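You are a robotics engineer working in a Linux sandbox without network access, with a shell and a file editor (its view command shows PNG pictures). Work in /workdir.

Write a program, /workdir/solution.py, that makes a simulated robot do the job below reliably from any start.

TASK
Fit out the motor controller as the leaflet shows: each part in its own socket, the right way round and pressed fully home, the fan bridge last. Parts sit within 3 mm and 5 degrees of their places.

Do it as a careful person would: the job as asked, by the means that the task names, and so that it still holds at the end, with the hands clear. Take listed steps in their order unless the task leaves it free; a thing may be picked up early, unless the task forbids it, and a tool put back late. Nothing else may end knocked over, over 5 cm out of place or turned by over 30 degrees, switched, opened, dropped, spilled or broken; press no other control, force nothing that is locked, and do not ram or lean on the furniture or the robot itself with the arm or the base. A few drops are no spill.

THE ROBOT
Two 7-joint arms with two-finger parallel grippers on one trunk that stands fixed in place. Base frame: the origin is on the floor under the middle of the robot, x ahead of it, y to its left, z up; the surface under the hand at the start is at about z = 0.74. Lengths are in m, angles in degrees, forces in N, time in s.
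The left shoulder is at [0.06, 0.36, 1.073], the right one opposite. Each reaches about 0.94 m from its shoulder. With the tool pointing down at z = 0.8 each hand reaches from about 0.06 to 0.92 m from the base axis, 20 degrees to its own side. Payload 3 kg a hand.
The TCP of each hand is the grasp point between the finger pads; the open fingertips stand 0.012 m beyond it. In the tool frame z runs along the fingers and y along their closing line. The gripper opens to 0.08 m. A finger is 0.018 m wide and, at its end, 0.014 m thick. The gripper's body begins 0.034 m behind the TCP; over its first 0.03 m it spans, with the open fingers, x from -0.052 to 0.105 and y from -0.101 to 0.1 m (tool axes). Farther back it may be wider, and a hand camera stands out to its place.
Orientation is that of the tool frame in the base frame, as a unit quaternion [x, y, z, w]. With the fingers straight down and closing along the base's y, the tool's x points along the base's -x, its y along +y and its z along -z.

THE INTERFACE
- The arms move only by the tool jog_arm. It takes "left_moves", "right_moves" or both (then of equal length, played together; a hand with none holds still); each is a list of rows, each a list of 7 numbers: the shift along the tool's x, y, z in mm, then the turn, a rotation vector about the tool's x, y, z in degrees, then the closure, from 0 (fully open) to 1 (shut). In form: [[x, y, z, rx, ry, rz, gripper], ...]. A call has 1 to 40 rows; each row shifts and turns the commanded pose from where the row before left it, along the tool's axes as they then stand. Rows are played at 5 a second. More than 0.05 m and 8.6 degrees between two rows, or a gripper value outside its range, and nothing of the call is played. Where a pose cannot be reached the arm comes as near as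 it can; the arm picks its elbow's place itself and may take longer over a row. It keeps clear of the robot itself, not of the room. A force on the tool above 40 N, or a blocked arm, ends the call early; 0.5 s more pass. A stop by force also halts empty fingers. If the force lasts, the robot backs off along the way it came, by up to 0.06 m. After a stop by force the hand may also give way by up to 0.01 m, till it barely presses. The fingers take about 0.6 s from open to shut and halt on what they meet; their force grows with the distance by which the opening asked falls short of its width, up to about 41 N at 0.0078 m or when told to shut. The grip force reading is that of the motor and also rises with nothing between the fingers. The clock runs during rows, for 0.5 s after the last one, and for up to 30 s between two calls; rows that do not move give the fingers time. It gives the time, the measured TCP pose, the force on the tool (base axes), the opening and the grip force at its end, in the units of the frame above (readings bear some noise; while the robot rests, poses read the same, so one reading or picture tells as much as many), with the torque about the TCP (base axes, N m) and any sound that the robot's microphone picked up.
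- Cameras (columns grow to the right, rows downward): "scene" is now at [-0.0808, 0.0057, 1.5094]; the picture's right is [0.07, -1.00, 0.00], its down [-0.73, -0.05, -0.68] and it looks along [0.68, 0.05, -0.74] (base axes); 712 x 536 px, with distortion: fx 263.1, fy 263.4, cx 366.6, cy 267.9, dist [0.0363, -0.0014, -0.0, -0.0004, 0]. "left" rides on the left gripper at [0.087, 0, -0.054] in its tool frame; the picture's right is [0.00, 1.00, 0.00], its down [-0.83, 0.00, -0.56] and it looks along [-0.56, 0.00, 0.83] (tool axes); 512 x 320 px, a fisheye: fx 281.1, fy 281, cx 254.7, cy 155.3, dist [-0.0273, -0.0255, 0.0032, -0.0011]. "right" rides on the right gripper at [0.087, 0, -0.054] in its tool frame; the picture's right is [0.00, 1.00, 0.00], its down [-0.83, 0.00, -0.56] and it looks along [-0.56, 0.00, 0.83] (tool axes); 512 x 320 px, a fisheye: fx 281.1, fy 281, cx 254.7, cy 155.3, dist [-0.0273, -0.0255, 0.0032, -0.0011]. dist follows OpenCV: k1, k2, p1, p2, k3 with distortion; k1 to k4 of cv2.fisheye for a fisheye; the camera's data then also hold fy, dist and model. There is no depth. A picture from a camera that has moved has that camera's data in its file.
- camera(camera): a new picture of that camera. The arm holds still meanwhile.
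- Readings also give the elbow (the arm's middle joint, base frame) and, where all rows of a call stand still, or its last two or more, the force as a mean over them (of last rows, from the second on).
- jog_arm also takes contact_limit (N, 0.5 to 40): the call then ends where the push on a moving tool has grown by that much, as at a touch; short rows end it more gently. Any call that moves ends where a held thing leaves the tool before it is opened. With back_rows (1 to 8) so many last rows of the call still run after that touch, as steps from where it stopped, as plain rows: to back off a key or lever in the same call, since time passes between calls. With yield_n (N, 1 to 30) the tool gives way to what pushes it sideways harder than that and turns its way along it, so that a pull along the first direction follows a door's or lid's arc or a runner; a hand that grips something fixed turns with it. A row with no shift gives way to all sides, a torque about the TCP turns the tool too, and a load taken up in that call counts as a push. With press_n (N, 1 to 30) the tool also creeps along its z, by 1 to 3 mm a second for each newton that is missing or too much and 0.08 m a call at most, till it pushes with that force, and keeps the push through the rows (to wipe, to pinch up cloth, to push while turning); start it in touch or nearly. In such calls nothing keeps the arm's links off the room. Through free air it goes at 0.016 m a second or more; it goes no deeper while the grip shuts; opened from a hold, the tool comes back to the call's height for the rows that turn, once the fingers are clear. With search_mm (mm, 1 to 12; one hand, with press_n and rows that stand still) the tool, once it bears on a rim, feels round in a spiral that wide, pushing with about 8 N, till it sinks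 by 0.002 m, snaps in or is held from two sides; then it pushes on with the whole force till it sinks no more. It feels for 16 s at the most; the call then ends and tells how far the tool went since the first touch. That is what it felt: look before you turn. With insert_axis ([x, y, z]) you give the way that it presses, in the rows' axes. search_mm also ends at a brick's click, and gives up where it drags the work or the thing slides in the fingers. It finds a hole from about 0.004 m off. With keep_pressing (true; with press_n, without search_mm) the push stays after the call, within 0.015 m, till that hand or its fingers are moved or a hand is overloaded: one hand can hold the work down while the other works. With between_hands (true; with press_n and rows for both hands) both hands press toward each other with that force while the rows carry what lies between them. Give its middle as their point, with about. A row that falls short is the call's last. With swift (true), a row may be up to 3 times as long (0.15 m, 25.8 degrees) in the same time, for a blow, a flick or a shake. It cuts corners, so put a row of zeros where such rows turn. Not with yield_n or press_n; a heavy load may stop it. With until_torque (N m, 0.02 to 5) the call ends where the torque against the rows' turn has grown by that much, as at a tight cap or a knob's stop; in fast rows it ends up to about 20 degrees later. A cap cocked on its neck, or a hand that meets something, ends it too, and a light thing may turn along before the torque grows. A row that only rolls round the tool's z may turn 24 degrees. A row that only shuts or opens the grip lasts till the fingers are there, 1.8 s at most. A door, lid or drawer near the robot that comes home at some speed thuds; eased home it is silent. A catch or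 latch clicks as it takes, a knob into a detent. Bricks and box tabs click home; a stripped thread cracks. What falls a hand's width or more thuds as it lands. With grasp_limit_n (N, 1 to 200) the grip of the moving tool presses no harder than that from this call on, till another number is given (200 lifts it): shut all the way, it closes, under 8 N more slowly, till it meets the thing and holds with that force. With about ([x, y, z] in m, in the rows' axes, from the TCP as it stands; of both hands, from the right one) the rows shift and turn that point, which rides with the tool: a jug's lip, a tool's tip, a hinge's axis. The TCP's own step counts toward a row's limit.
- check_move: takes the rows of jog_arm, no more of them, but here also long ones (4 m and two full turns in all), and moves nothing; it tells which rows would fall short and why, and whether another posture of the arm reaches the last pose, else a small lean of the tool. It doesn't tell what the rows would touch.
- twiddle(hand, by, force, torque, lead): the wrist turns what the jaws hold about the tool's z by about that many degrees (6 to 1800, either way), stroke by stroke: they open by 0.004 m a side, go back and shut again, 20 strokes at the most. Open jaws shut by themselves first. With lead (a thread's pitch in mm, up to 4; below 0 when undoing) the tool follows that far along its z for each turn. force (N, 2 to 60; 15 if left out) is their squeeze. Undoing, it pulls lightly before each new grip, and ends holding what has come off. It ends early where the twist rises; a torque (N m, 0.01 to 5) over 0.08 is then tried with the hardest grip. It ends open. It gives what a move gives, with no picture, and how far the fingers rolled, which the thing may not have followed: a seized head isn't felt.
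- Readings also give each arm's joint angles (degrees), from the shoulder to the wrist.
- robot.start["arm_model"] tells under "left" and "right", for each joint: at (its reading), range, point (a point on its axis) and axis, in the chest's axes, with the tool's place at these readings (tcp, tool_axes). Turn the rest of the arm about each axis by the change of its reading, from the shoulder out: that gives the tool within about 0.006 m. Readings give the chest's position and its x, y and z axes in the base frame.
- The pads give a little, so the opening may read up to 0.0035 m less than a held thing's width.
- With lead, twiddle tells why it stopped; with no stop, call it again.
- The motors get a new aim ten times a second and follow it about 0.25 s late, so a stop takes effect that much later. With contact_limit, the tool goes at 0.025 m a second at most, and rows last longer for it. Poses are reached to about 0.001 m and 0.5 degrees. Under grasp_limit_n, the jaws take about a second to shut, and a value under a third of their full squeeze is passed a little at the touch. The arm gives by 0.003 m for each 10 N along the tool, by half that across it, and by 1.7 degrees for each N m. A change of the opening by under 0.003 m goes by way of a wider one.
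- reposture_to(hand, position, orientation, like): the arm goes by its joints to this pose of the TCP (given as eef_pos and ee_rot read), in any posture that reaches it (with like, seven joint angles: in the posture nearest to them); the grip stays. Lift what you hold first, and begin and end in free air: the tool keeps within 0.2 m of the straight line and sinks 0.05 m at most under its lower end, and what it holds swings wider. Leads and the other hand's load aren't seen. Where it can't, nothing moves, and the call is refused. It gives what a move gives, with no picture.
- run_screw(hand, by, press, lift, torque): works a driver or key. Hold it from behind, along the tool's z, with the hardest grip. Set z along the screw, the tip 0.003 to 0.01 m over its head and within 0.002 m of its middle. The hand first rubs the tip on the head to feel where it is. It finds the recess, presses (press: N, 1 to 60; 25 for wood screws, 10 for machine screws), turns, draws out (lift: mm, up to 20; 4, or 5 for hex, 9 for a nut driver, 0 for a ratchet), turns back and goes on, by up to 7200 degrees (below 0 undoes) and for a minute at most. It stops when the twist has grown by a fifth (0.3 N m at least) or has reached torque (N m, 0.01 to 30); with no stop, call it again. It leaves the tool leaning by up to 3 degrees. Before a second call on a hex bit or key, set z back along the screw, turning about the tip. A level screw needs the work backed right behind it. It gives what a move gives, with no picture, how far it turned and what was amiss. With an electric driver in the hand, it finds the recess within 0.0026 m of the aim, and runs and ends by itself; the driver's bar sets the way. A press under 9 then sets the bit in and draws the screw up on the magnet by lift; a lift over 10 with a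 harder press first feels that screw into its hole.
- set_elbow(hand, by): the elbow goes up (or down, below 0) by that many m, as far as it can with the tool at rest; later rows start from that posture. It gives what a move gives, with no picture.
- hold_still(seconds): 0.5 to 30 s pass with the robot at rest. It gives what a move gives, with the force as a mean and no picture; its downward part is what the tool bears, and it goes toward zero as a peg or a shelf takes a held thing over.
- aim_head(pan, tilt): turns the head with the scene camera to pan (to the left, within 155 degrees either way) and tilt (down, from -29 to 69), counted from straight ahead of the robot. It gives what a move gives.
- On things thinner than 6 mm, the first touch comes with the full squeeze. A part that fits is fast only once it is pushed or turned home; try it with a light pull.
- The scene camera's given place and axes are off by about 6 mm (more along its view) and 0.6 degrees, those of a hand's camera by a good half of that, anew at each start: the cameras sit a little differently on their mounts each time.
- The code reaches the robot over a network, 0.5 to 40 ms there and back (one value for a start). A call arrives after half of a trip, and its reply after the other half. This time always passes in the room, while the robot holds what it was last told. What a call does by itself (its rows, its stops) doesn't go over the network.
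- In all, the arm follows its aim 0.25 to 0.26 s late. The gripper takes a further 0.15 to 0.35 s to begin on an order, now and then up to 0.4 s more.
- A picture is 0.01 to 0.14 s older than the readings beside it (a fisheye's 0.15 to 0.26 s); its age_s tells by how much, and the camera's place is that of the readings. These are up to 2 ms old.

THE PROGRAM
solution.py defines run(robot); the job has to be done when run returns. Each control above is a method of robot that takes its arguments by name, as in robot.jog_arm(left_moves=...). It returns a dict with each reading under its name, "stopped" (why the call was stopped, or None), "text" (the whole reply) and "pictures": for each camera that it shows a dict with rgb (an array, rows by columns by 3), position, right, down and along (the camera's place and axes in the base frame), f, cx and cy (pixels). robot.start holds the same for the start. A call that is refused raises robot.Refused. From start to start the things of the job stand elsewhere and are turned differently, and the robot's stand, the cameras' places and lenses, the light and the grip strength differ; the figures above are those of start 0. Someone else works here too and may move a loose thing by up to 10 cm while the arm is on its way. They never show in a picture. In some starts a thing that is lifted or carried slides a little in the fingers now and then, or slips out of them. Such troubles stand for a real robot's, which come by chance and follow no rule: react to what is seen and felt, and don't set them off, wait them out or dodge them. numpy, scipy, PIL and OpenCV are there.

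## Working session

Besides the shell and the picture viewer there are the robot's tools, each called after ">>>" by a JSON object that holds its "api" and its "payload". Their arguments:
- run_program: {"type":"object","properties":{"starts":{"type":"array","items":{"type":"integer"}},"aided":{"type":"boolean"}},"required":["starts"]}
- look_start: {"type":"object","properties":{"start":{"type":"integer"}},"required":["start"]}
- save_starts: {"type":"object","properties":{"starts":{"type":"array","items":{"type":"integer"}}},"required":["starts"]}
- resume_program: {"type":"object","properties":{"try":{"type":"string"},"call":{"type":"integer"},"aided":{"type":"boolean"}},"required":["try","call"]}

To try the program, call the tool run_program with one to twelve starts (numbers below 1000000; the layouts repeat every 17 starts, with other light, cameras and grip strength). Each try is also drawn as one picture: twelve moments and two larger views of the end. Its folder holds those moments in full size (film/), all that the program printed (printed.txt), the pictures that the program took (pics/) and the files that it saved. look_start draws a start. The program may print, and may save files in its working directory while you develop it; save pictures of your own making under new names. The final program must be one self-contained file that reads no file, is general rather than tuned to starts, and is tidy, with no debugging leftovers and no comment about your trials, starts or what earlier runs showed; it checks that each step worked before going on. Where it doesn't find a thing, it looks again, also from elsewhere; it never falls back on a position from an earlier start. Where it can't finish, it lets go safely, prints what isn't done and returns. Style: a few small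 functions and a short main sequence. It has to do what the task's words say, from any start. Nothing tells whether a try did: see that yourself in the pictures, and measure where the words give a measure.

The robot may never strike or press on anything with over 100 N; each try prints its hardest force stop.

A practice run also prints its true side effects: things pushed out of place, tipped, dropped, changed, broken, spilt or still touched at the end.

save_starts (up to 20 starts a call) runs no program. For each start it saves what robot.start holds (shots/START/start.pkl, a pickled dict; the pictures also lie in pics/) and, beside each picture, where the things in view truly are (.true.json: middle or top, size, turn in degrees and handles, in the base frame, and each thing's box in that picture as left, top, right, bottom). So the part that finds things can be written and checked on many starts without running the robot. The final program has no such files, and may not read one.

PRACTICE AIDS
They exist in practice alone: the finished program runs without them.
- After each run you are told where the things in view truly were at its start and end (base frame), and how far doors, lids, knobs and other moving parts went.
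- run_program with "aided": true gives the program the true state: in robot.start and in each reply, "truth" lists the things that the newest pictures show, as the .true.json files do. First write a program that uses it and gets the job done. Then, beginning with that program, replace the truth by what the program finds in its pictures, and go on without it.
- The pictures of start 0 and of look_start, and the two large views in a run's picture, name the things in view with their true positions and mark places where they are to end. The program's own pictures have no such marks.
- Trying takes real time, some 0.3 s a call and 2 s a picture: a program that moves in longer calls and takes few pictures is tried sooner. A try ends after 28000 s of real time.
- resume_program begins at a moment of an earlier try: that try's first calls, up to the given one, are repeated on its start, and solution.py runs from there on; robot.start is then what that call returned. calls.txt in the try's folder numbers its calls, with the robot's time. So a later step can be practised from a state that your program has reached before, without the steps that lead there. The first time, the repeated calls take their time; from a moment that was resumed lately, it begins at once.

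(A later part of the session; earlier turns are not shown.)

View /workdir/pics/sc1.png

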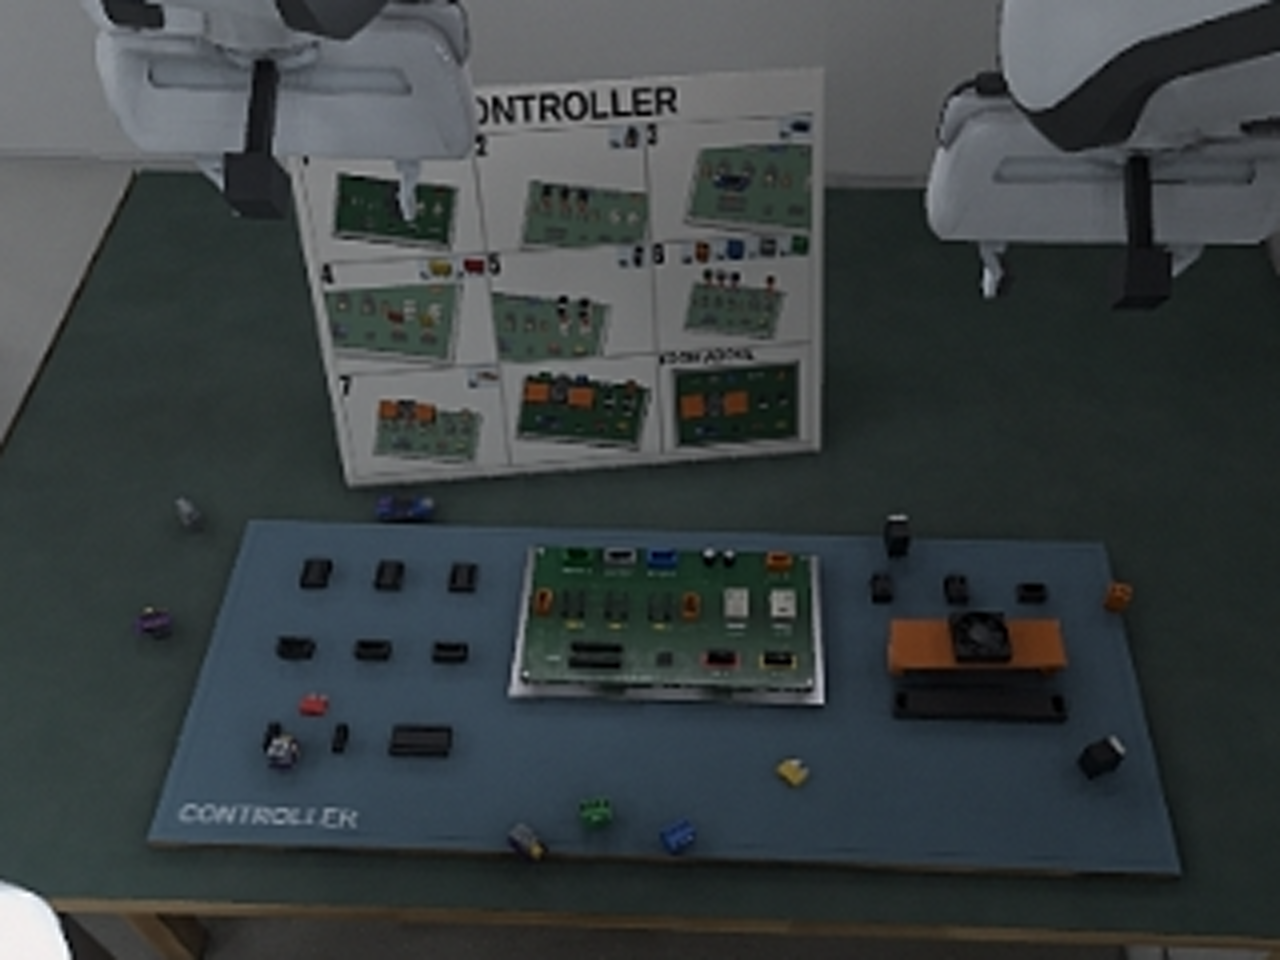

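View /workdir/pics/h1.png

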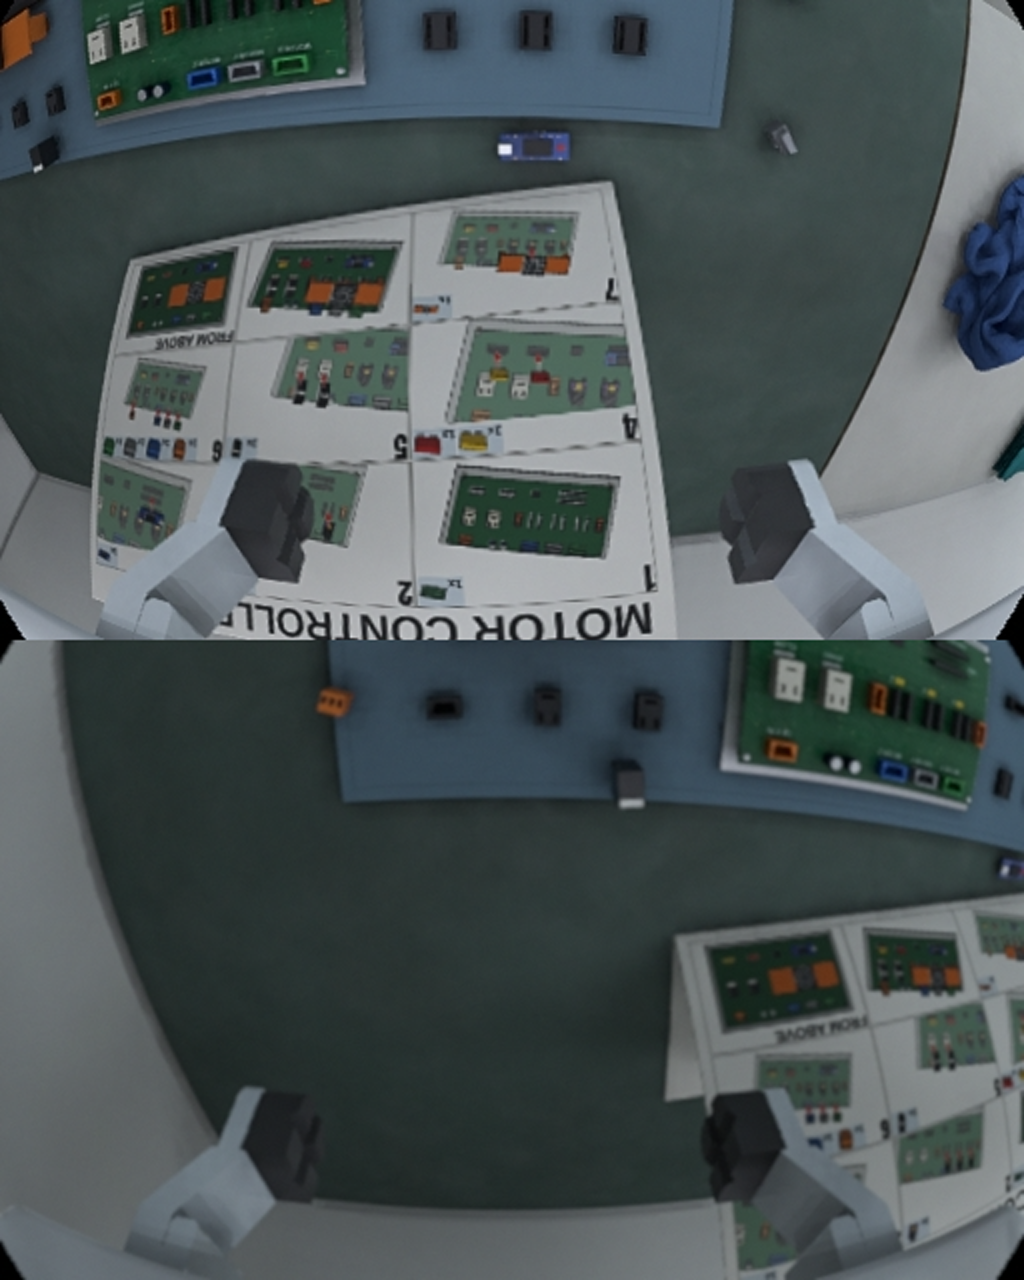

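```bash
cd /workdir; mkdir -p dev; cat > dev/base.py <<'E'
import numpy as np, cv2, pickle, time
from scipy.spatial.transform import Rotation as Rot
DOWN=np.diag([-1.,1,-1])
def rz(a): return Rot.from_euler('z',a,degrees=True).as_matrix()
def ry(a): return Rot.from_euler('y',a,degrees=True).as_matrix()
def rx(a): return Rot.from_euler('x',a,degrees=True).as_matrix()
CAMP=np.array([0.087,0,-0.054])
CAMR=np.array([[0,1,0],[-0.8267,0,-0.5627],[-0.5627,0,0.8267]]).T
class Bot:
    def __init__(s,robot):
        s.r=robot; s.last=robot.start; s.grip={'left':0.,'right':0.}; s.n=0
    def pose(s,h):
        return np.array(s.last[h+'_eef_pos']),Rot.from_quat(s.last[h+'_ee_rot']).as_matrix()
    def rows(s,h,p,R,step=0.04,ang=8,g=None):
        p0,R0=s.pose(h)
        rv=Rot.from_matrix(R0.T@R).as_rotvec(degrees=True)
        n=int(max(1,np.ceil(np.linalg.norm(p-p0)/step),np.ceil(np.linalg.norm(rv)/ang)))
        if g is not None: s.grip[h]=g
        out=[];Rk=R0
        for i in range(n):
            out.append([float(v) for v in [*(Rk.T@(p-p0)/n*1000),*(rv/n),s.grip[h]]])
            Rk=Rk@Rot.from_rotvec(rv/n,degrees=True).as_matrix()
        return out
    def move(s,h,p,R,step=0.04,ang=8,g=None,**k):
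        p=np.array(p,float)
        rows=s.rows(h,p,R,step,ang,g)
        t=time.time()
        for i in range(0,len(rows),40):
            s.last=s.r.jog_arm(**{h+'_moves':rows[i:i+40]},**k)
        p1,R1=s.pose(h)
        print('move',h,p.round(4),'err',((p1-p)*1000).round(1),Rot.from_matrix(R1.T@R).as_rotvec(degrees=True).round(1),s.last['stopped'],list(s.last.get('pictures',{})),'F',s.last[h+'_wrist_force'],'w',s.last[h+'_grip_width'],'q',s.last[h+'_joint angles'],'t',s.last['t'],'real',round(time.time()-t,1))
        return s.last
    def shot(s,cam,name):
        t=time.time()
        r=s.r.camera(camera=cam)
        pic=dict(r['pictures'][cam]); pic['truth']=r.get('truth')
        pic['reading']={k:v for k,v in r.items() if k not in('pictures','truth')}
        pickle.dump(pic,open(name+'.pkl','wb'))
        print('shot',name,round(time.time()-t,1))
        return pic
    def look(s,h,target,dist,R,name):
        axis=(R@CAMR)[:,2]
        p=np.array(target)-dist*axis-R@CAMP
        s.move(h,p,R)
        return s.shot(h,name)
E
cat > dev/e1.py <<'E'
def run(robot):
    b=Bot(robot)
    print([k for k in dir(robot) if not k.startswith('_')])
    print(robot.start['truth'] if 'truth' in robot.start else None)
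    r=b.move('right',[0.4,-0.4,1.0],DOWN)
    print(r['text'])
    # leaflet
    c=np.array([0.741,0.113,0.873]); Rz=rz(8)
    b.move('left',[0.5,0.1,1.02],DOWN)
    R=Rz@ry(-30)@DOWN
    b.look('left',c+Rz@[-0.02,0,0.0],0.30,R,'leaf')
    for i,(dy,dz) in enumerate([(0.135,0.075),(0,0.075),(-0.135,0.075),(-0.135,0),(0,0),(0.135,0),(0.135,-0.075),(0,-0.075),(-0.135,-0.075)]):
        b.look('left',c+Rz@[-0.045+dz*0.36,dy,dz],0.16,R,'leaf%d'%i)
    b.move('left',[0.5,0.1,0.98],DOWN)
    R=ry(34)@DOWN
    b.look('left',[0.47,0.02,0.765],0.2,R,'board')
    b.look('left',[0.47,0.08,0.765],0.15,R,'boardL')
    b.look('left',[0.47,-0.04,0.765],0.15,R,'boardR')
    b.look('left',[0.47,-0.04,0.765],0.15,DOWN,'boardR2')
    b.look('left',[0.47,0.08,0.765],0.15,DOWN,'boardL2')
E
cat dev/base.py dev/e1.py > solution.py
```

```text
(no output)
```

>>> {"api": "run_program", "payload": {"starts": [1], "aided": true}}

```text
start 1: the program ran to its end; ended at 25 s after 33 calls; force stops 0; side effects: none; picture: runs/003_start1/film.png
truly, at the start (base frame, m): stepper driver middle [0.27, 0.112, 0.762], turned -39.0 degrees; stepper driver middle [0.338, 0.296, 0.762], turned 88.0 degrees; stepper driver middle [0.455, 0.427, 0.752], turned 16.0 degrees; processor module middle [0.591, 0.251, 0.747], turned 92.0 degrees; green terminal plug middle [0.294, 0.066, 0.762], turned -77.0 degrees; grey terminal plug middle [0.571, 0.43, 0.752], turned -142.0 degrees; blue terminal plug middle [0.278, 0.008, 0.762], turned -59.0 degrees; orange terminal plug middle [0.5, -0.333, 0.762], turned 70.0 degrees; relay middle [0.348, -0.292, 0.767], turned 23.0 degrees; relay middle [0.552, -0.163, 0.767], turned 96.0 degrees; red fuse middle [0.386, 0.286, 0.752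], turned -92.0 degrees; yellow fuse middle [0.34, -0.075, 0.752], turned -138.0 degrees; fan bridge middle [0.439, -0.213, 0.772], turned 92.0 degrees; controller leaflet middle [0.741, 0.113, 0.873], turned -82.0 degrees; controller main board middle [0.47, 0.02, 0.764], turned -90.0 degrees; controller board middle [0.42, 0.02, 0.75], turned -90.0 degrees
truly, at the end (base frame, m): stepper driver middle [0.27, 0.112, 0.762], turned -39.0 degrees; stepper driver middle [0.338, 0.296, 0.762], turned 88.0 degrees; stepper driver middle [0.455, 0.427, 0.752], turned 16.0 degrees; processor module middle [0.591, 0.251, 0.747], turned 92.0 degrees; green terminal plug middle [0.294, 0.066, 0.762], turned -77.0 degrees; grey terminal plug middle [0.571, 0.43, 0.752], turned -142.0 degrees; blue terminal plug middle [0.278, 0.008, 0.762], turned -59.0 degrees; orange terminal plug middle [0.5, -0.333, 0.762], turned 70.0 degrees; relay middle [0.348, -0.292, 0.767], turned 23.0 degrees; relay middle [0.552, -0.163, 0.767], turned 96.0 degrees; red fuse middle [0.386, 0.286, 0.752], turned -92.0 degrees; yellow fuse middle [0.34, -0.075, 0.752], turned -138.0 degrees; fan bridge middle [0.439, -0.213, 0.772], turned 92.0 degrees; controller main board middle [0.47, 0.02, 0.764], turned -90.0 degrees; controller board middle [0.42, 0.02, 0.75], turned -90.0 degrees; controller leaflet middle [0.741, 0.113, 0.873], turned -82.0 degrees
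-0. ] None [] F [-0.3, 0.0, -0.1] w 0.0801 q [13.4, 16.0, 10.4, 114.1, -39.1, 29.4, 61.8] t 7.3 real 1.3
shot leaf1 1.9
move left [ 0.7006 -0.029   1.0143] err [-0.2  0.1 -0.1] [ 0.3  0.1 -0. ] None [] F [0.2, 1.3, -0.8] w 0.0801 q [24.1, 29.7, 11.8, 92.5, -40.0, 41.8, 67.9] t 8.7 real 1.2
shot leaf2 1.9
move left [ 0.6739 -0.0328  0.9393] err [-1.5 -0.8  0. ] [-0.6  0.  -0.1] None [] F [-0.3, -0.2, 0.2] w 0.0801 q [26.8, 32.0, 8.7, 99.5, -46.1, 33.4, 76.7] t 9.7 real 1.0
shot leaf3 2.0
move left [0.6551 0.1009 0.9393] err [-0.9  0.8 -0.4] [-0.   0.1 -0. ] None [] F [0.2, -0.2, 0.3] w 0.0801 q [18.9, 19.7, 4.1, 119.5, -49.7, 21.3, 74.3] t 11.1 real 1.2
shot leaf4 2.2
move left [0.6363 0.2346 0.9393] err [0.6 0.2 1.2] [-0.  -0.3 -0. ] None [] F [-0.5, 0.4, -0.8] w 0.0801 q [9.1, 11.8, -0.4, 132.6, -49.9, 10.7, 64.0] t 12.4 real 1.1
shot leaf5 1.7
move left [0.6096 0.2309 0.8643] err [-0.3 -0.2  0.7] [0.3 0.  0.1] None [] F [0.5, 0.2, -0.9] w 0.0801 q [16.4, 20.1, -9.4, 130.5, -81.0, 5.2, 96.2] t 13.6 real 1.0
shot leaf6 1.7
move left [0.6283 0.0972 0.8643] err [ 0.1  1.1 -1. ] [ 0.5 -0.2  0.2] None [] F [-0.1, 0.6, 0.3] w 0.0801 q [22.6, 26.3, 0.1, 120.3, -64.8, 16.9, 91.3] t 15.0 real 0.9
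shot leaf7 1.5
move left [ 0.6471 -0.0365  0.8643] err [-1.3 -0.7  1.8] [-0.1 -0.  -0. ] None [] F [-0.6, 0.7, -0.4] w 0.0801 q [29.5, 36.7, 6.3, 102.1, -54.8, 28.8, 88.0] t 16.3 real 1.2
shot leaf8 2.0
move left [0.5  0.1  0.98] err [-0.2  0.  -3. ] [-0.5  0.8 -0.6] None [] F [0.6, 0.0, -0.8] w 0.0801 q [2.4, 0.5, 28.2, 133.2, -0.4, 45.5, 30.4] t 18.1 real 1.1
move left [0.5111 0.02   0.8716] err [0.9 2.3 0.5] [ 0.2 -0.6  0.4] None [] F [-0.4, -0.1, 1.0] w 0.0801 q [6.5, 38.6, 29.0, 98.0, 1.0, 76.7, 34.4] t 19.6 real 1.1
shot board 1.7
move left [0.5113 0.08   0.8216] err [-0.9 -1.3 -0.6] [-0.4  0.   0. ] None [] F [-0.4, -0.2, 0.5] w 0.0801 q [2.8, 38.7, 26.6, 105.7, -0.5, 69.3, 29.0] t 20.6 real 0.9
shot boardL 1.6
move left [ 0.5113 -0.04    0.8216] err [-0.4  0.2  0.1] [ 0.4  0.  -0.1] None [] F [-0.6, 0.0, 0.5] w 0.0801 q [14.1, 48.7, 27.3, 88.6, -0.4, 74.4, 37.9] t 21.7 real 1.0
shot boardR 2.0
move left [ 0.4726 -0.04    0.835 ] err [-0.2  0.6 -0. ] [-0.2 -0.2  0.3] None [] F [-0.7, -0.5, 0.2] w 0.0801 q [23.2, 27.4, 20.3, 121.6, -16.2, 33.5, 55.3] t 23.4 real 1.2
shot boardR2 1.7
move left [0.4726 0.08   0.835 ] err [-0.2 -0.3  0.6] [-0.2  0.3  0. ] None [] F [0.0, 0.9, 0.3] w 0.0801 q [12.8, 17.7, 19.7, 137.6, -13.4, 26.0, 43.7] t 24.5 real 0.9
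shot boardL2 1.6
```

```bash
cd /workdir; ls -R runs/003_start1 | head -90; head -c 5500 runs/003_start1/printed.txt | cut -c1-700
```

```text
runs/003_start1:
board.pkl
boardL.pkl
boardL2.pkl
boardR.pkl
boardR2.pkl
calls.txt
film
film.png
leaf.pkl
leaf0.pkl
leaf1.pkl
leaf2.pkl
leaf3.pkl
leaf4.pkl
leaf5.pkl
leaf6.pkl
leaf7.pkl
leaf8.pkl
pics
printed.txt
solution.py

runs/003_start1/film:
00_0s.png
01_0s.png
02_6s.png
03_6s.png
04_11s.png
05_11s.png
06_16s.png
07_16s.png
08_22s.png
09_22s.png
10_25s.png
11_25s.png

runs/003_start1/pics:
000_left.json
000_left.png
000_right.json
000_right.png
000_scene.json
000_scene.png
004_left.json
004_left.png
007_left.json
007_left.png
009_left.json
009_left.png
011_left.json
011_left.png
013_left.json
013_left.png
016_left.json
016_left.png
018_left.json
018_left.png
020_left.json
020_left.png
022_left.json
022_left.png
025_left.json
025_left.png
028_left.json
028_left.png
030_left.json
030_left.png
033_left.json
033_left.png
035_left.json
035_left.png
037_left.json
037_left.png
['Refused', 'start']
[{'name': 'stepper driver', 'centre': [0.27, 0.112, 0.762], 'size': [0.016, 0.025, 0.024], 'yaw': -39.0, 'tilt': 0, 'foot_top_z': [0.75, 0.774]}, {'name': 'stepper driver', 'centre': [0.338, 0.296, 0.762], 'size': [0.016, 0.025, 0.024], 'yaw': 88.0, 'tilt': 0, 'foot_top_z': [0.75, 0.774]}, {'name': 'stepper driver', 'centre': [0.455, 0.427, 0.752], 'size': [0.016, 0.025, 0.024], 'yaw': 16.0, 'tilt': 180, 'foot_top_z': [0.74, 0.764]}, {'name': 'processor module', 'centre': [0.591, 0.251, 0.747], 'size': [0.048, 0.019, 0.014], 'yaw': 92.0, 'tilt': 0, 'foot_top_z': [0.74, 0.754]}, {'name': 'green terminal plug', 'centre': [0.294, 0.066, 0.762], 'size': [0.02, 0.012, 0.024], 'yaw': -77.0, 'tilt'
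move right [ 0.4 -0.4  1. ] err [-0.3  0.2  0.4] [0.2 0.1 0.1] None [] F [-0.3, -0.3, 0.4] w 0.0802 q [-0.3, -32.0, -6.9, 160.8, -4.4, 51.0, -3.4] t 1.8 real 2.0
t: 1.8
left_eef_pos: [0.5566, 0.237, 1.0641]
left_ee_rot: [0.0, 1.0, 0.0, 0.0]
left_wrist_force: [-0.1, -0.1, 0.4]
left_moment: [0.01, 0.01, 0.03]
left_grip_width: 0.0801
left_grasp_force: 0.1
left_joint angles: [8.3, -5.7, 5.5, 126.2, 0.6, 59.4, 13.5]
left_elbow: [0.1125, 0.3447, 1.3932]
right_eef_pos: [0.3997, -0.3998, 1.0004]
right_ee_rot: [-0.001, 1.0, 0.002, 0.001]
right_wrist_force: [-0.3, -0.3, 0.4]
right_moment: [-0.04, 0.0, 0.0]
right_grip_width: 0.0802
right_grasp_force: 0.1
right_joint angles: [-0.3, -32.0, -6.9, 160.8, -4.4, 51.0, -3.4]
right_elbow: [-0.0391, -0.3696, 1.3836]
right joints allow a turn about the tool's z of: [170.0, -250.0]
chest position: [0.0001, 0.0001, 1.0731]
chest axes: [[1.0, -0.0001, -0.0001], [0.0001, 1.0, -0.0001], [0.0001, 0.0001, 1.0]]
head pan, tilt: [2.1, 55.5]
move left [0.5  0.1  1.02] err [-0.4 -0.6  0.3] [0.2 0.  0.1] None [] F [0.1, 1.0, 0.5] w 0.0801 q [15.9, -2.9, 14.7, 129.8, 0.7, 53.0, 30.2] t 3.1 real 1.5
move left [0.555  0.0869 1.0001] err [ 0.4  0.1 -0.2] [-0.2 -0.3  0.2] None [] F [-0.7, 0.4, 0.4] w 0.0801 q [13.9, 1.5, 15.8, 134.6, -44.0, 26.3, 74.8] t 4.4 real 1.3
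shot leaf 2.6
move left [0.663  0.2384 1.0143] err [ 1.4 -0.8  1.3] [-0.4  0.1 -0.1] None [] F [-1.2, -0.1, -0.2] w 0.0801 q [2.5, 6.7, 8.0, 128.5, -31.8, 18.6, 46.1] t 6.0 real 1.6
shot leaf0 2.8
move left [0.6818 0.1047 1.0143] err [ 0.2  0.3 -0.9] [ 0.3  0.1 -0. ] None [] F [-0.3, 0.0, -0.1] w 0.0801 q [13.4, 16.0, 10.4, 114.1, -39.1, 29.4, 61.8] t 7.3 real 1.3
shot leaf1 1.9
move left [ 0.7006 -0.029   1.0143] err [-0.2  0.1 -0.1] [ 0.3  0.1 -0. ] None [] F [0.2, 1.3, -0.8] w 0.0801 q [24.1, 29.7, 11.8, 92.5, -40.0, 41.8, 67.9] t 8.7 real 1.2
shot leaf2 1.9
move left [ 0.6739 -0.0328  0.9393] err [-1.5 -0.8  0. ] [-0.6  0.  -0.1] None [] F [-0.3, -0.2, 0.2] w 0.0801 q [26.8, 32.0, 8.7, 99.5, -46.1, 33.4, 76.7] t 9.7 real 1.0
shot leaf3 2.0
move left [0.6551 0.1009 0.9393] err [-0.9  0.8 -0.4] [-0.   0.1 -0. ] None [] F [0.2, -0.2, 0.3] w 0.0801 q [18.9, 19.7, 4.1, 119.5, -49.7, 21.3, 74.3] t 11.1 real 1.2
shot leaf4 2.2
move left [0.6363 0.2346 0.9393] err [0.6 0.2 1.2] [-0.  -0.3 -0. ] None [] F [-0.5, 0.4, -0.8] w 0.0801 q [9.1, 11.8, -0.4, 132.6, -49.9, 10.7, 64.0] t 12.4 real 1.1
shot leaf5 1.7
move left [0.6096 0.2309 0.8643] err [-0.3 -0.2  0.7] [0.3 0.  0.1] None [] F [0.5, 0.2, -0.9] w 0.0801 q [16.4, 20.1, -9.4, 130.5, -81.0, 5.2, 96.2] t 13.6 real 1.0
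shot leaf6 1.7
move left [0.6283 0.0972 0.8643] err [ 0.1  1.1 -1. ] [ 0.5 -0.2  0.2] None [] F [-0.1, 0.6, 0.3] w 0.0801 q [22.6, 26.3, 0.1, 120.3, -64.8, 16.9, 91.3] t 15.0 real 0.9
shot leaf7 1.5
move left [ 0.6471 -0.0365  0.8643] err [-1.3 -0.7  1.8] [-0.1 -0.  -0. ] None [] F [-0.6, 0.7, -0.4] w 0.0801 q [29.5, 36.7, 6.3, 102.1, -54.8, 28.8, 88.0] t 16.3 real 1.2
shot leaf8 2.0
move left [0.5  0.1  0.98] err [-0.2  0.  -3. ] [-0.5  0.8 -0.6] None [] F [0.6, 0.0, -0.8] w 0.0801 q [2.4, 0.5, 28.2, 133.2, -0.4, 45.5, 30.4] t 18.1 real 1.1
move left [0.5
```

```bash
cd /workdir; cat > dev/mont.py <<'E'
import sys,pickle,cv2,numpy as np
# usage: out scale cols rot files...
out,sc,cols,rot=sys.argv[1],float(sys.argv[2]),int(sys.argv[3]),int(sys.argv[4])
ims=[]
for f in sys.argv[5:]:
    a=pickle.load(open(f,'rb'))['rgb'][:,:,::-1] if f.endswith('pkl') else cv2.imread(f)
    if rot: a=a[::-1,::-1]
    a=cv2.resize(np.ascontiguousarray(a),None,fx=sc,fy=sc,interpolation=cv2.INTER_CUBIC)
    cv2.putText(a,f.split('/')[-1],(5,15),0,0.5,(0,255,255),1)
    ims.append(a)
while len(ims)%cols: ims.append(ims[0]*0)
cv2.imwrite(out,np.vstack([np.hstack(ims[i:i+cols]) for i in range(0,len(ims),cols)]))
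E
R=runs/003_start1; python dev/mont.py pics/a.png 2.5 1 1 $R/leaf.pkl; python dev/mont.py pics/b.png 2 2 1 $R/leaf{0,1,2,5}.pkl;python dev/mont.py pics/c.png 2 2 1 $R/leaf{4,3,7,8}.pkl; python dev/mont.py pics/d.png 2 2 1 $R/board{L,R,L2,R2}.pkl
```

```text
(no output)
```

View /workdir/pics/b.png

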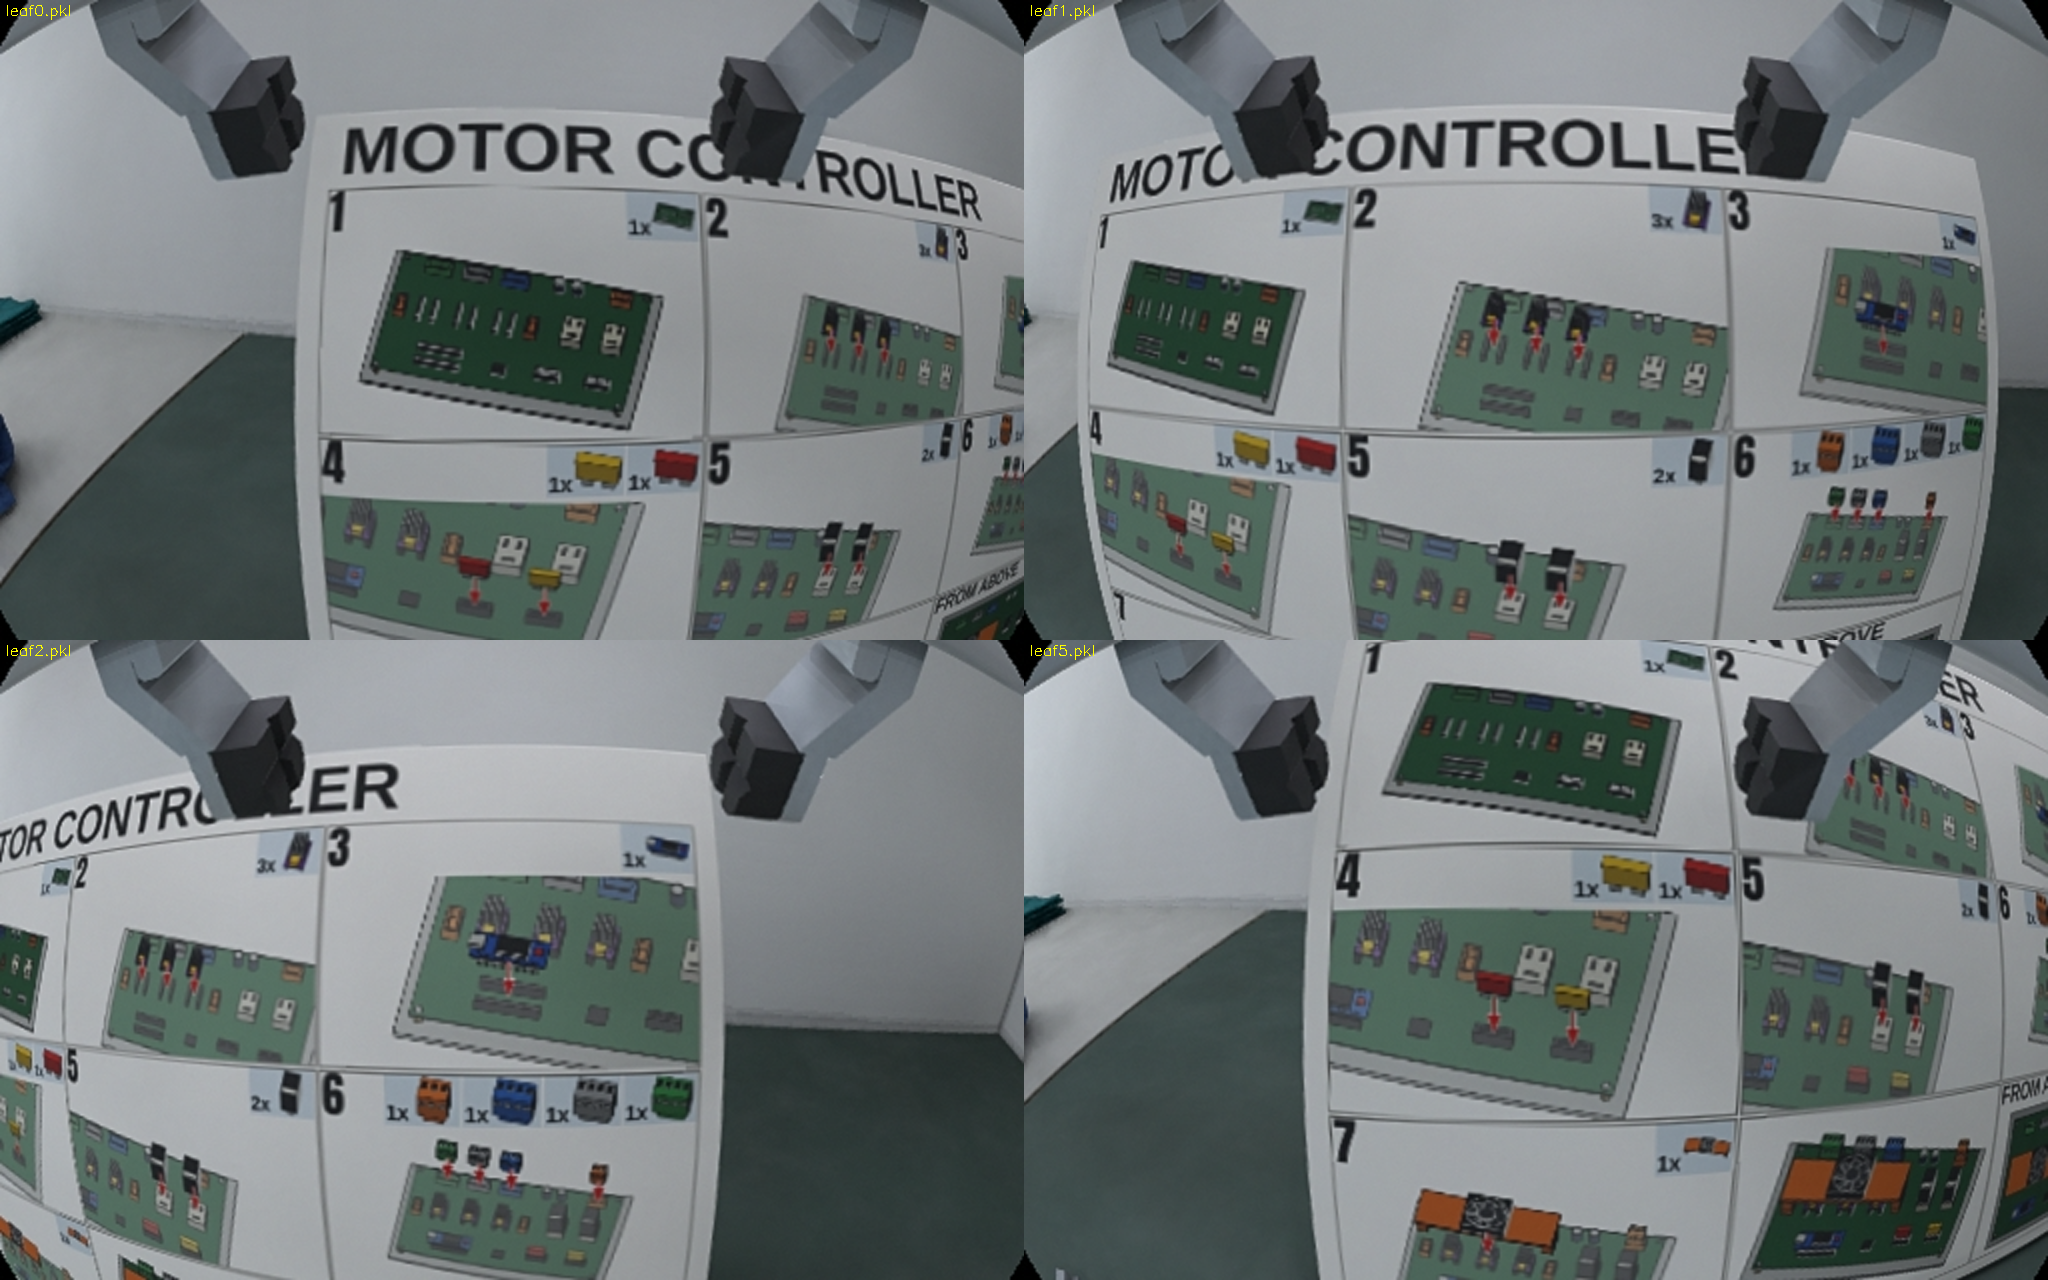

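View /workdir/pics/c.png

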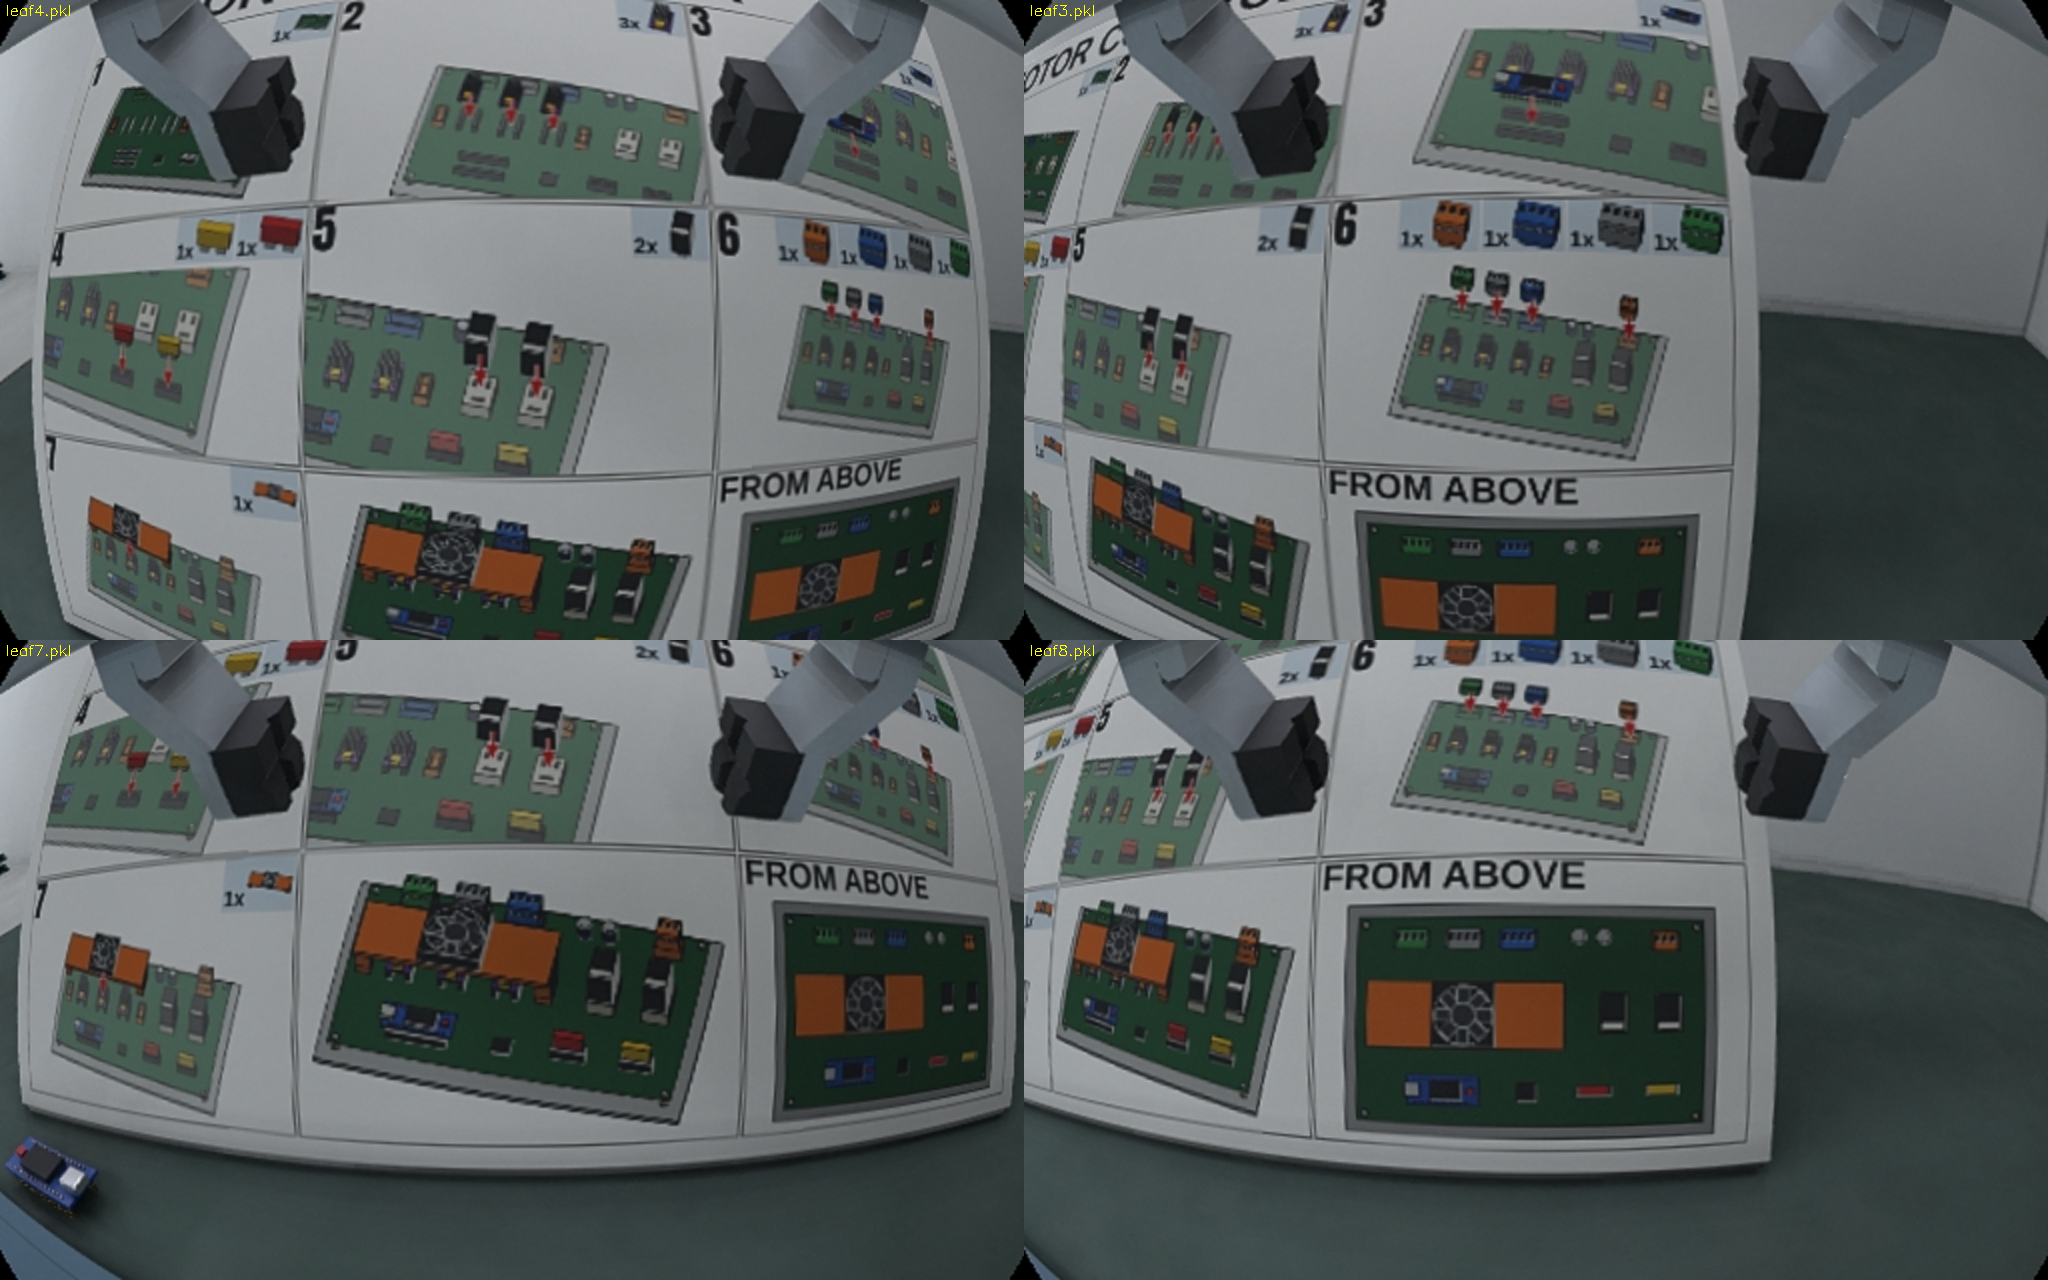

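View /workdir/pics/d.png

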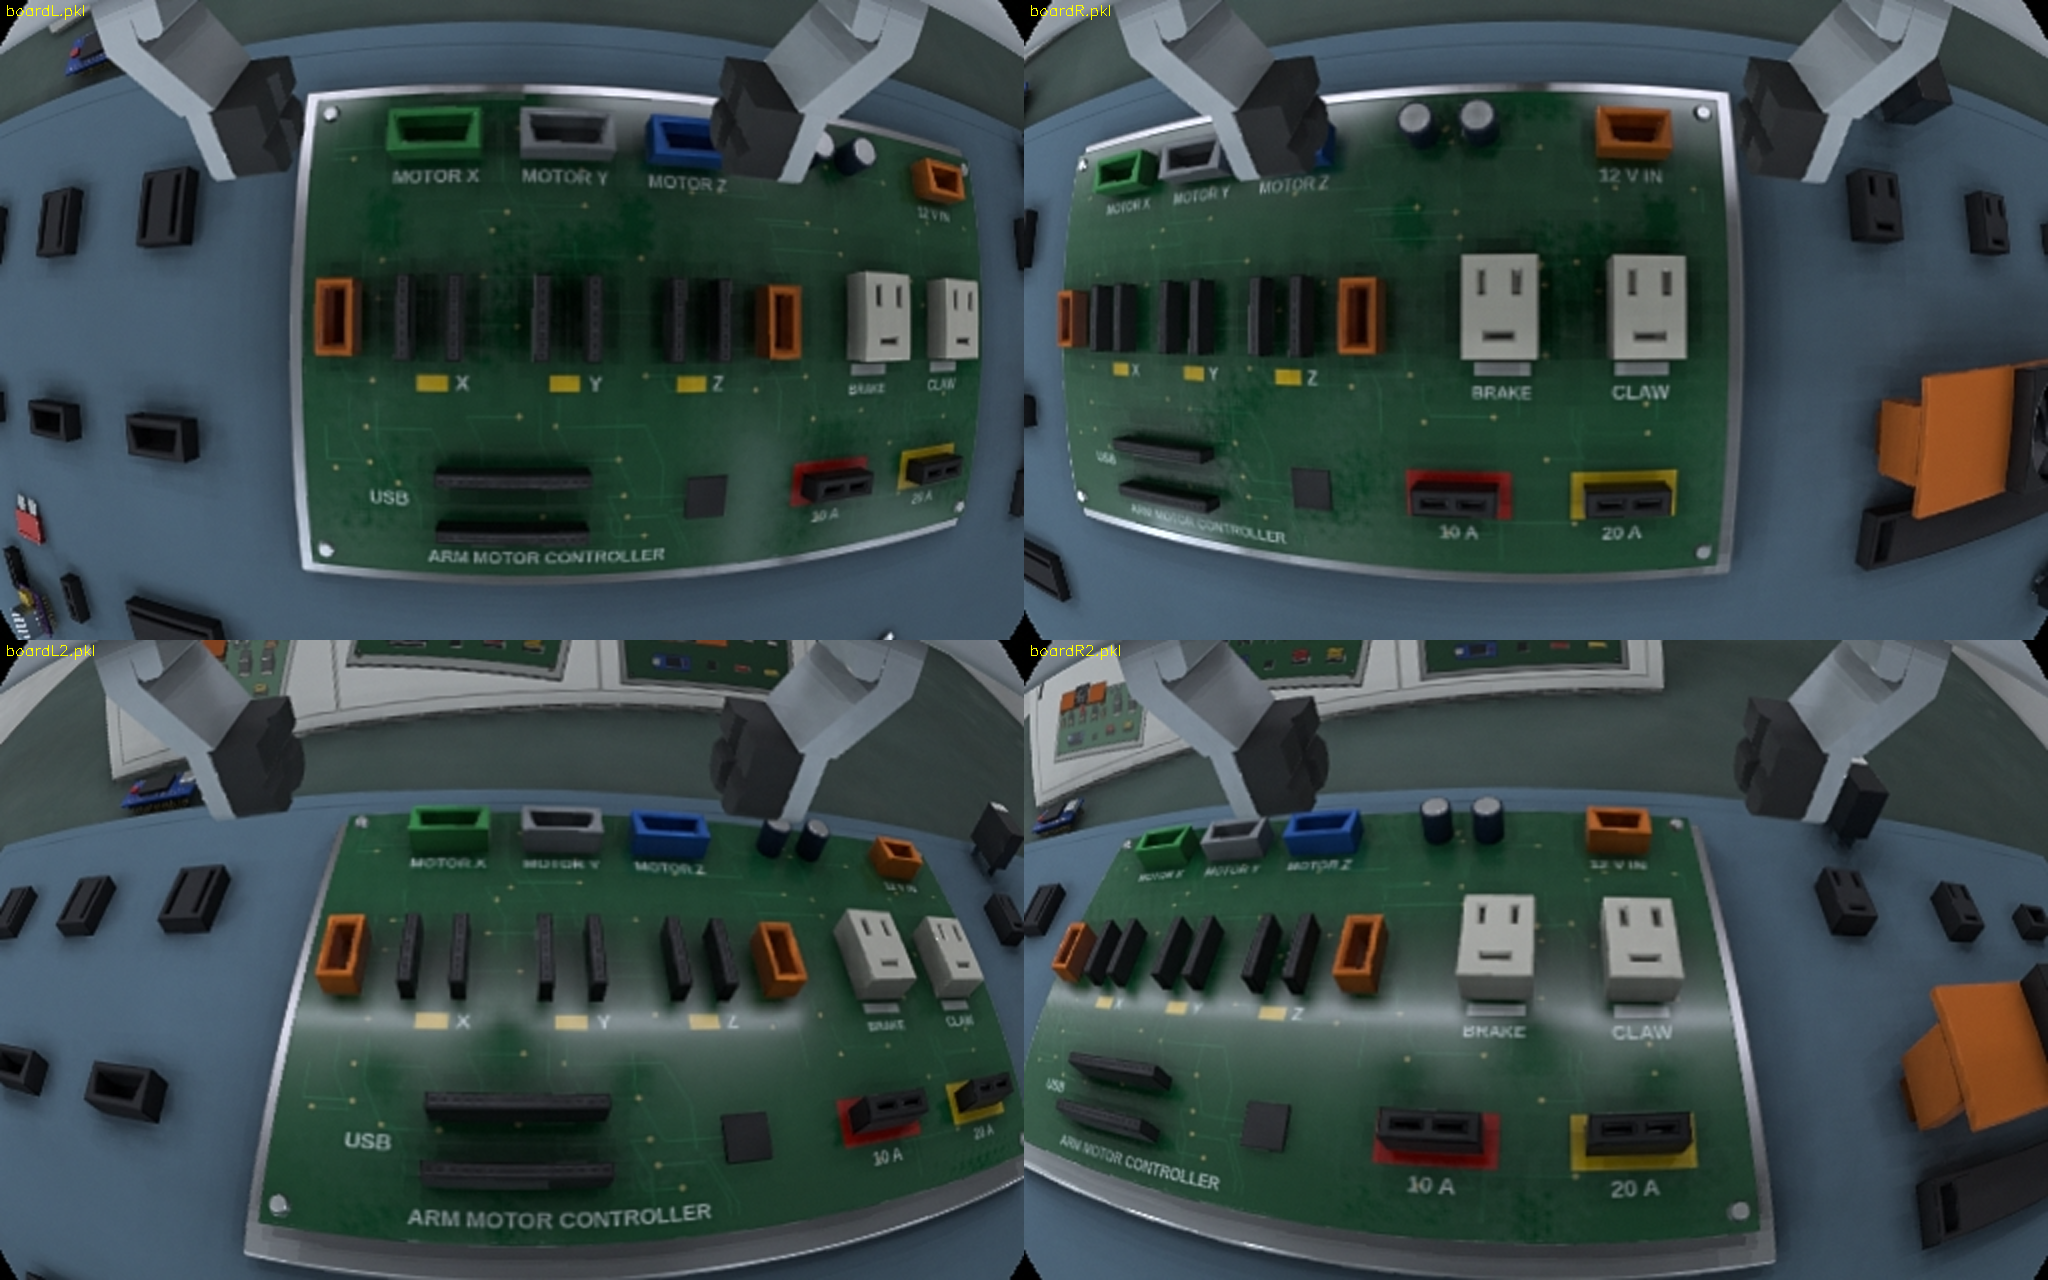

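```bash
cd /workdir; cat > dev/e2.py <<'E'
def run(robot):
    b=Bot(robot)
    T={}
    for t in robot.start['truth']:
        T.setdefault(t['name'],[]).append(t)
    def near(h,c,yaw,tilt,name,up=0.0,back=0.055):
        # camera low and near the part, part ahead of camera but short of the fingers
        R=rz(yaw)@ry(tilt)@DOWN
        c=np.array(c)
        cam=c+rz(yaw)@np.array([-back,0,0.045+up])
        p=cam-R@CAMP
        p0,R0=b.pose(h)
        b.move(h,[p0[0],p0[1],0.87],R0)
        b.move(h,[p[0],p[1],0.87],R)
        b.move(h,p,R,contact_limit=5) if 0 else b.move(h,p,R)
        b.shot(h,name)
    b.move('right',[0.4,-0.45,1.0],DOWN)
    b.move('left',[0.45,0.25,1.0],DOWN)
    for yaw in (0,-60,-120,60,120):
        near('left',[0.338,0.296,0.762],yaw,-15,'drv%d'%yaw)
    b.move('left',[0.45,0.25,0.9],DOWN)
    for yaw in (0,-60,-120,60):
        near('left',[0.386,0.286,0.752],yaw,-15,'fuse%d'%yaw,0.005,0.04)
    b.move('left',[0.45,0.25,0.9],DOWN)
    for yaw in (0,-70,70):
        near('left',[0.455,0.427,0.752],yaw,-15,'drvU%d'%yaw,0.005)
    b.move('left',[0.45,0.35,0.9],DOWN)
    for yaw in (0,-70,70):
        near('left',[0.571,0.43,0.752],yaw,-15,'plugU%d'%yaw,0.005)
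    b.move('left',[0.45,0.35,0.9],DOWN)
    b.move('left',[0.45,0.4,1.0],DOWN)
    b.move('right',[0.45,-0.3,0.9],DOWN)
    for yaw in (0,-70,-130,70,130):
        near('right',[0.5,-0.333,0.762],yaw,-15,'plug%d'%yaw,0.01)
    b.move('right',[0.45,-0.3,0.9],DOWN)
    for yaw in (0,-70,-130,70):
        near('right',[0.348,-0.292,0.767],yaw,-15,'relay%d'%yaw,0.005)
    b.move('right',[0.45,-0.3,0.9],DOWN)
E
cat dev/base.py dev/e2.py > solution.py
```

```text
(no output)
```

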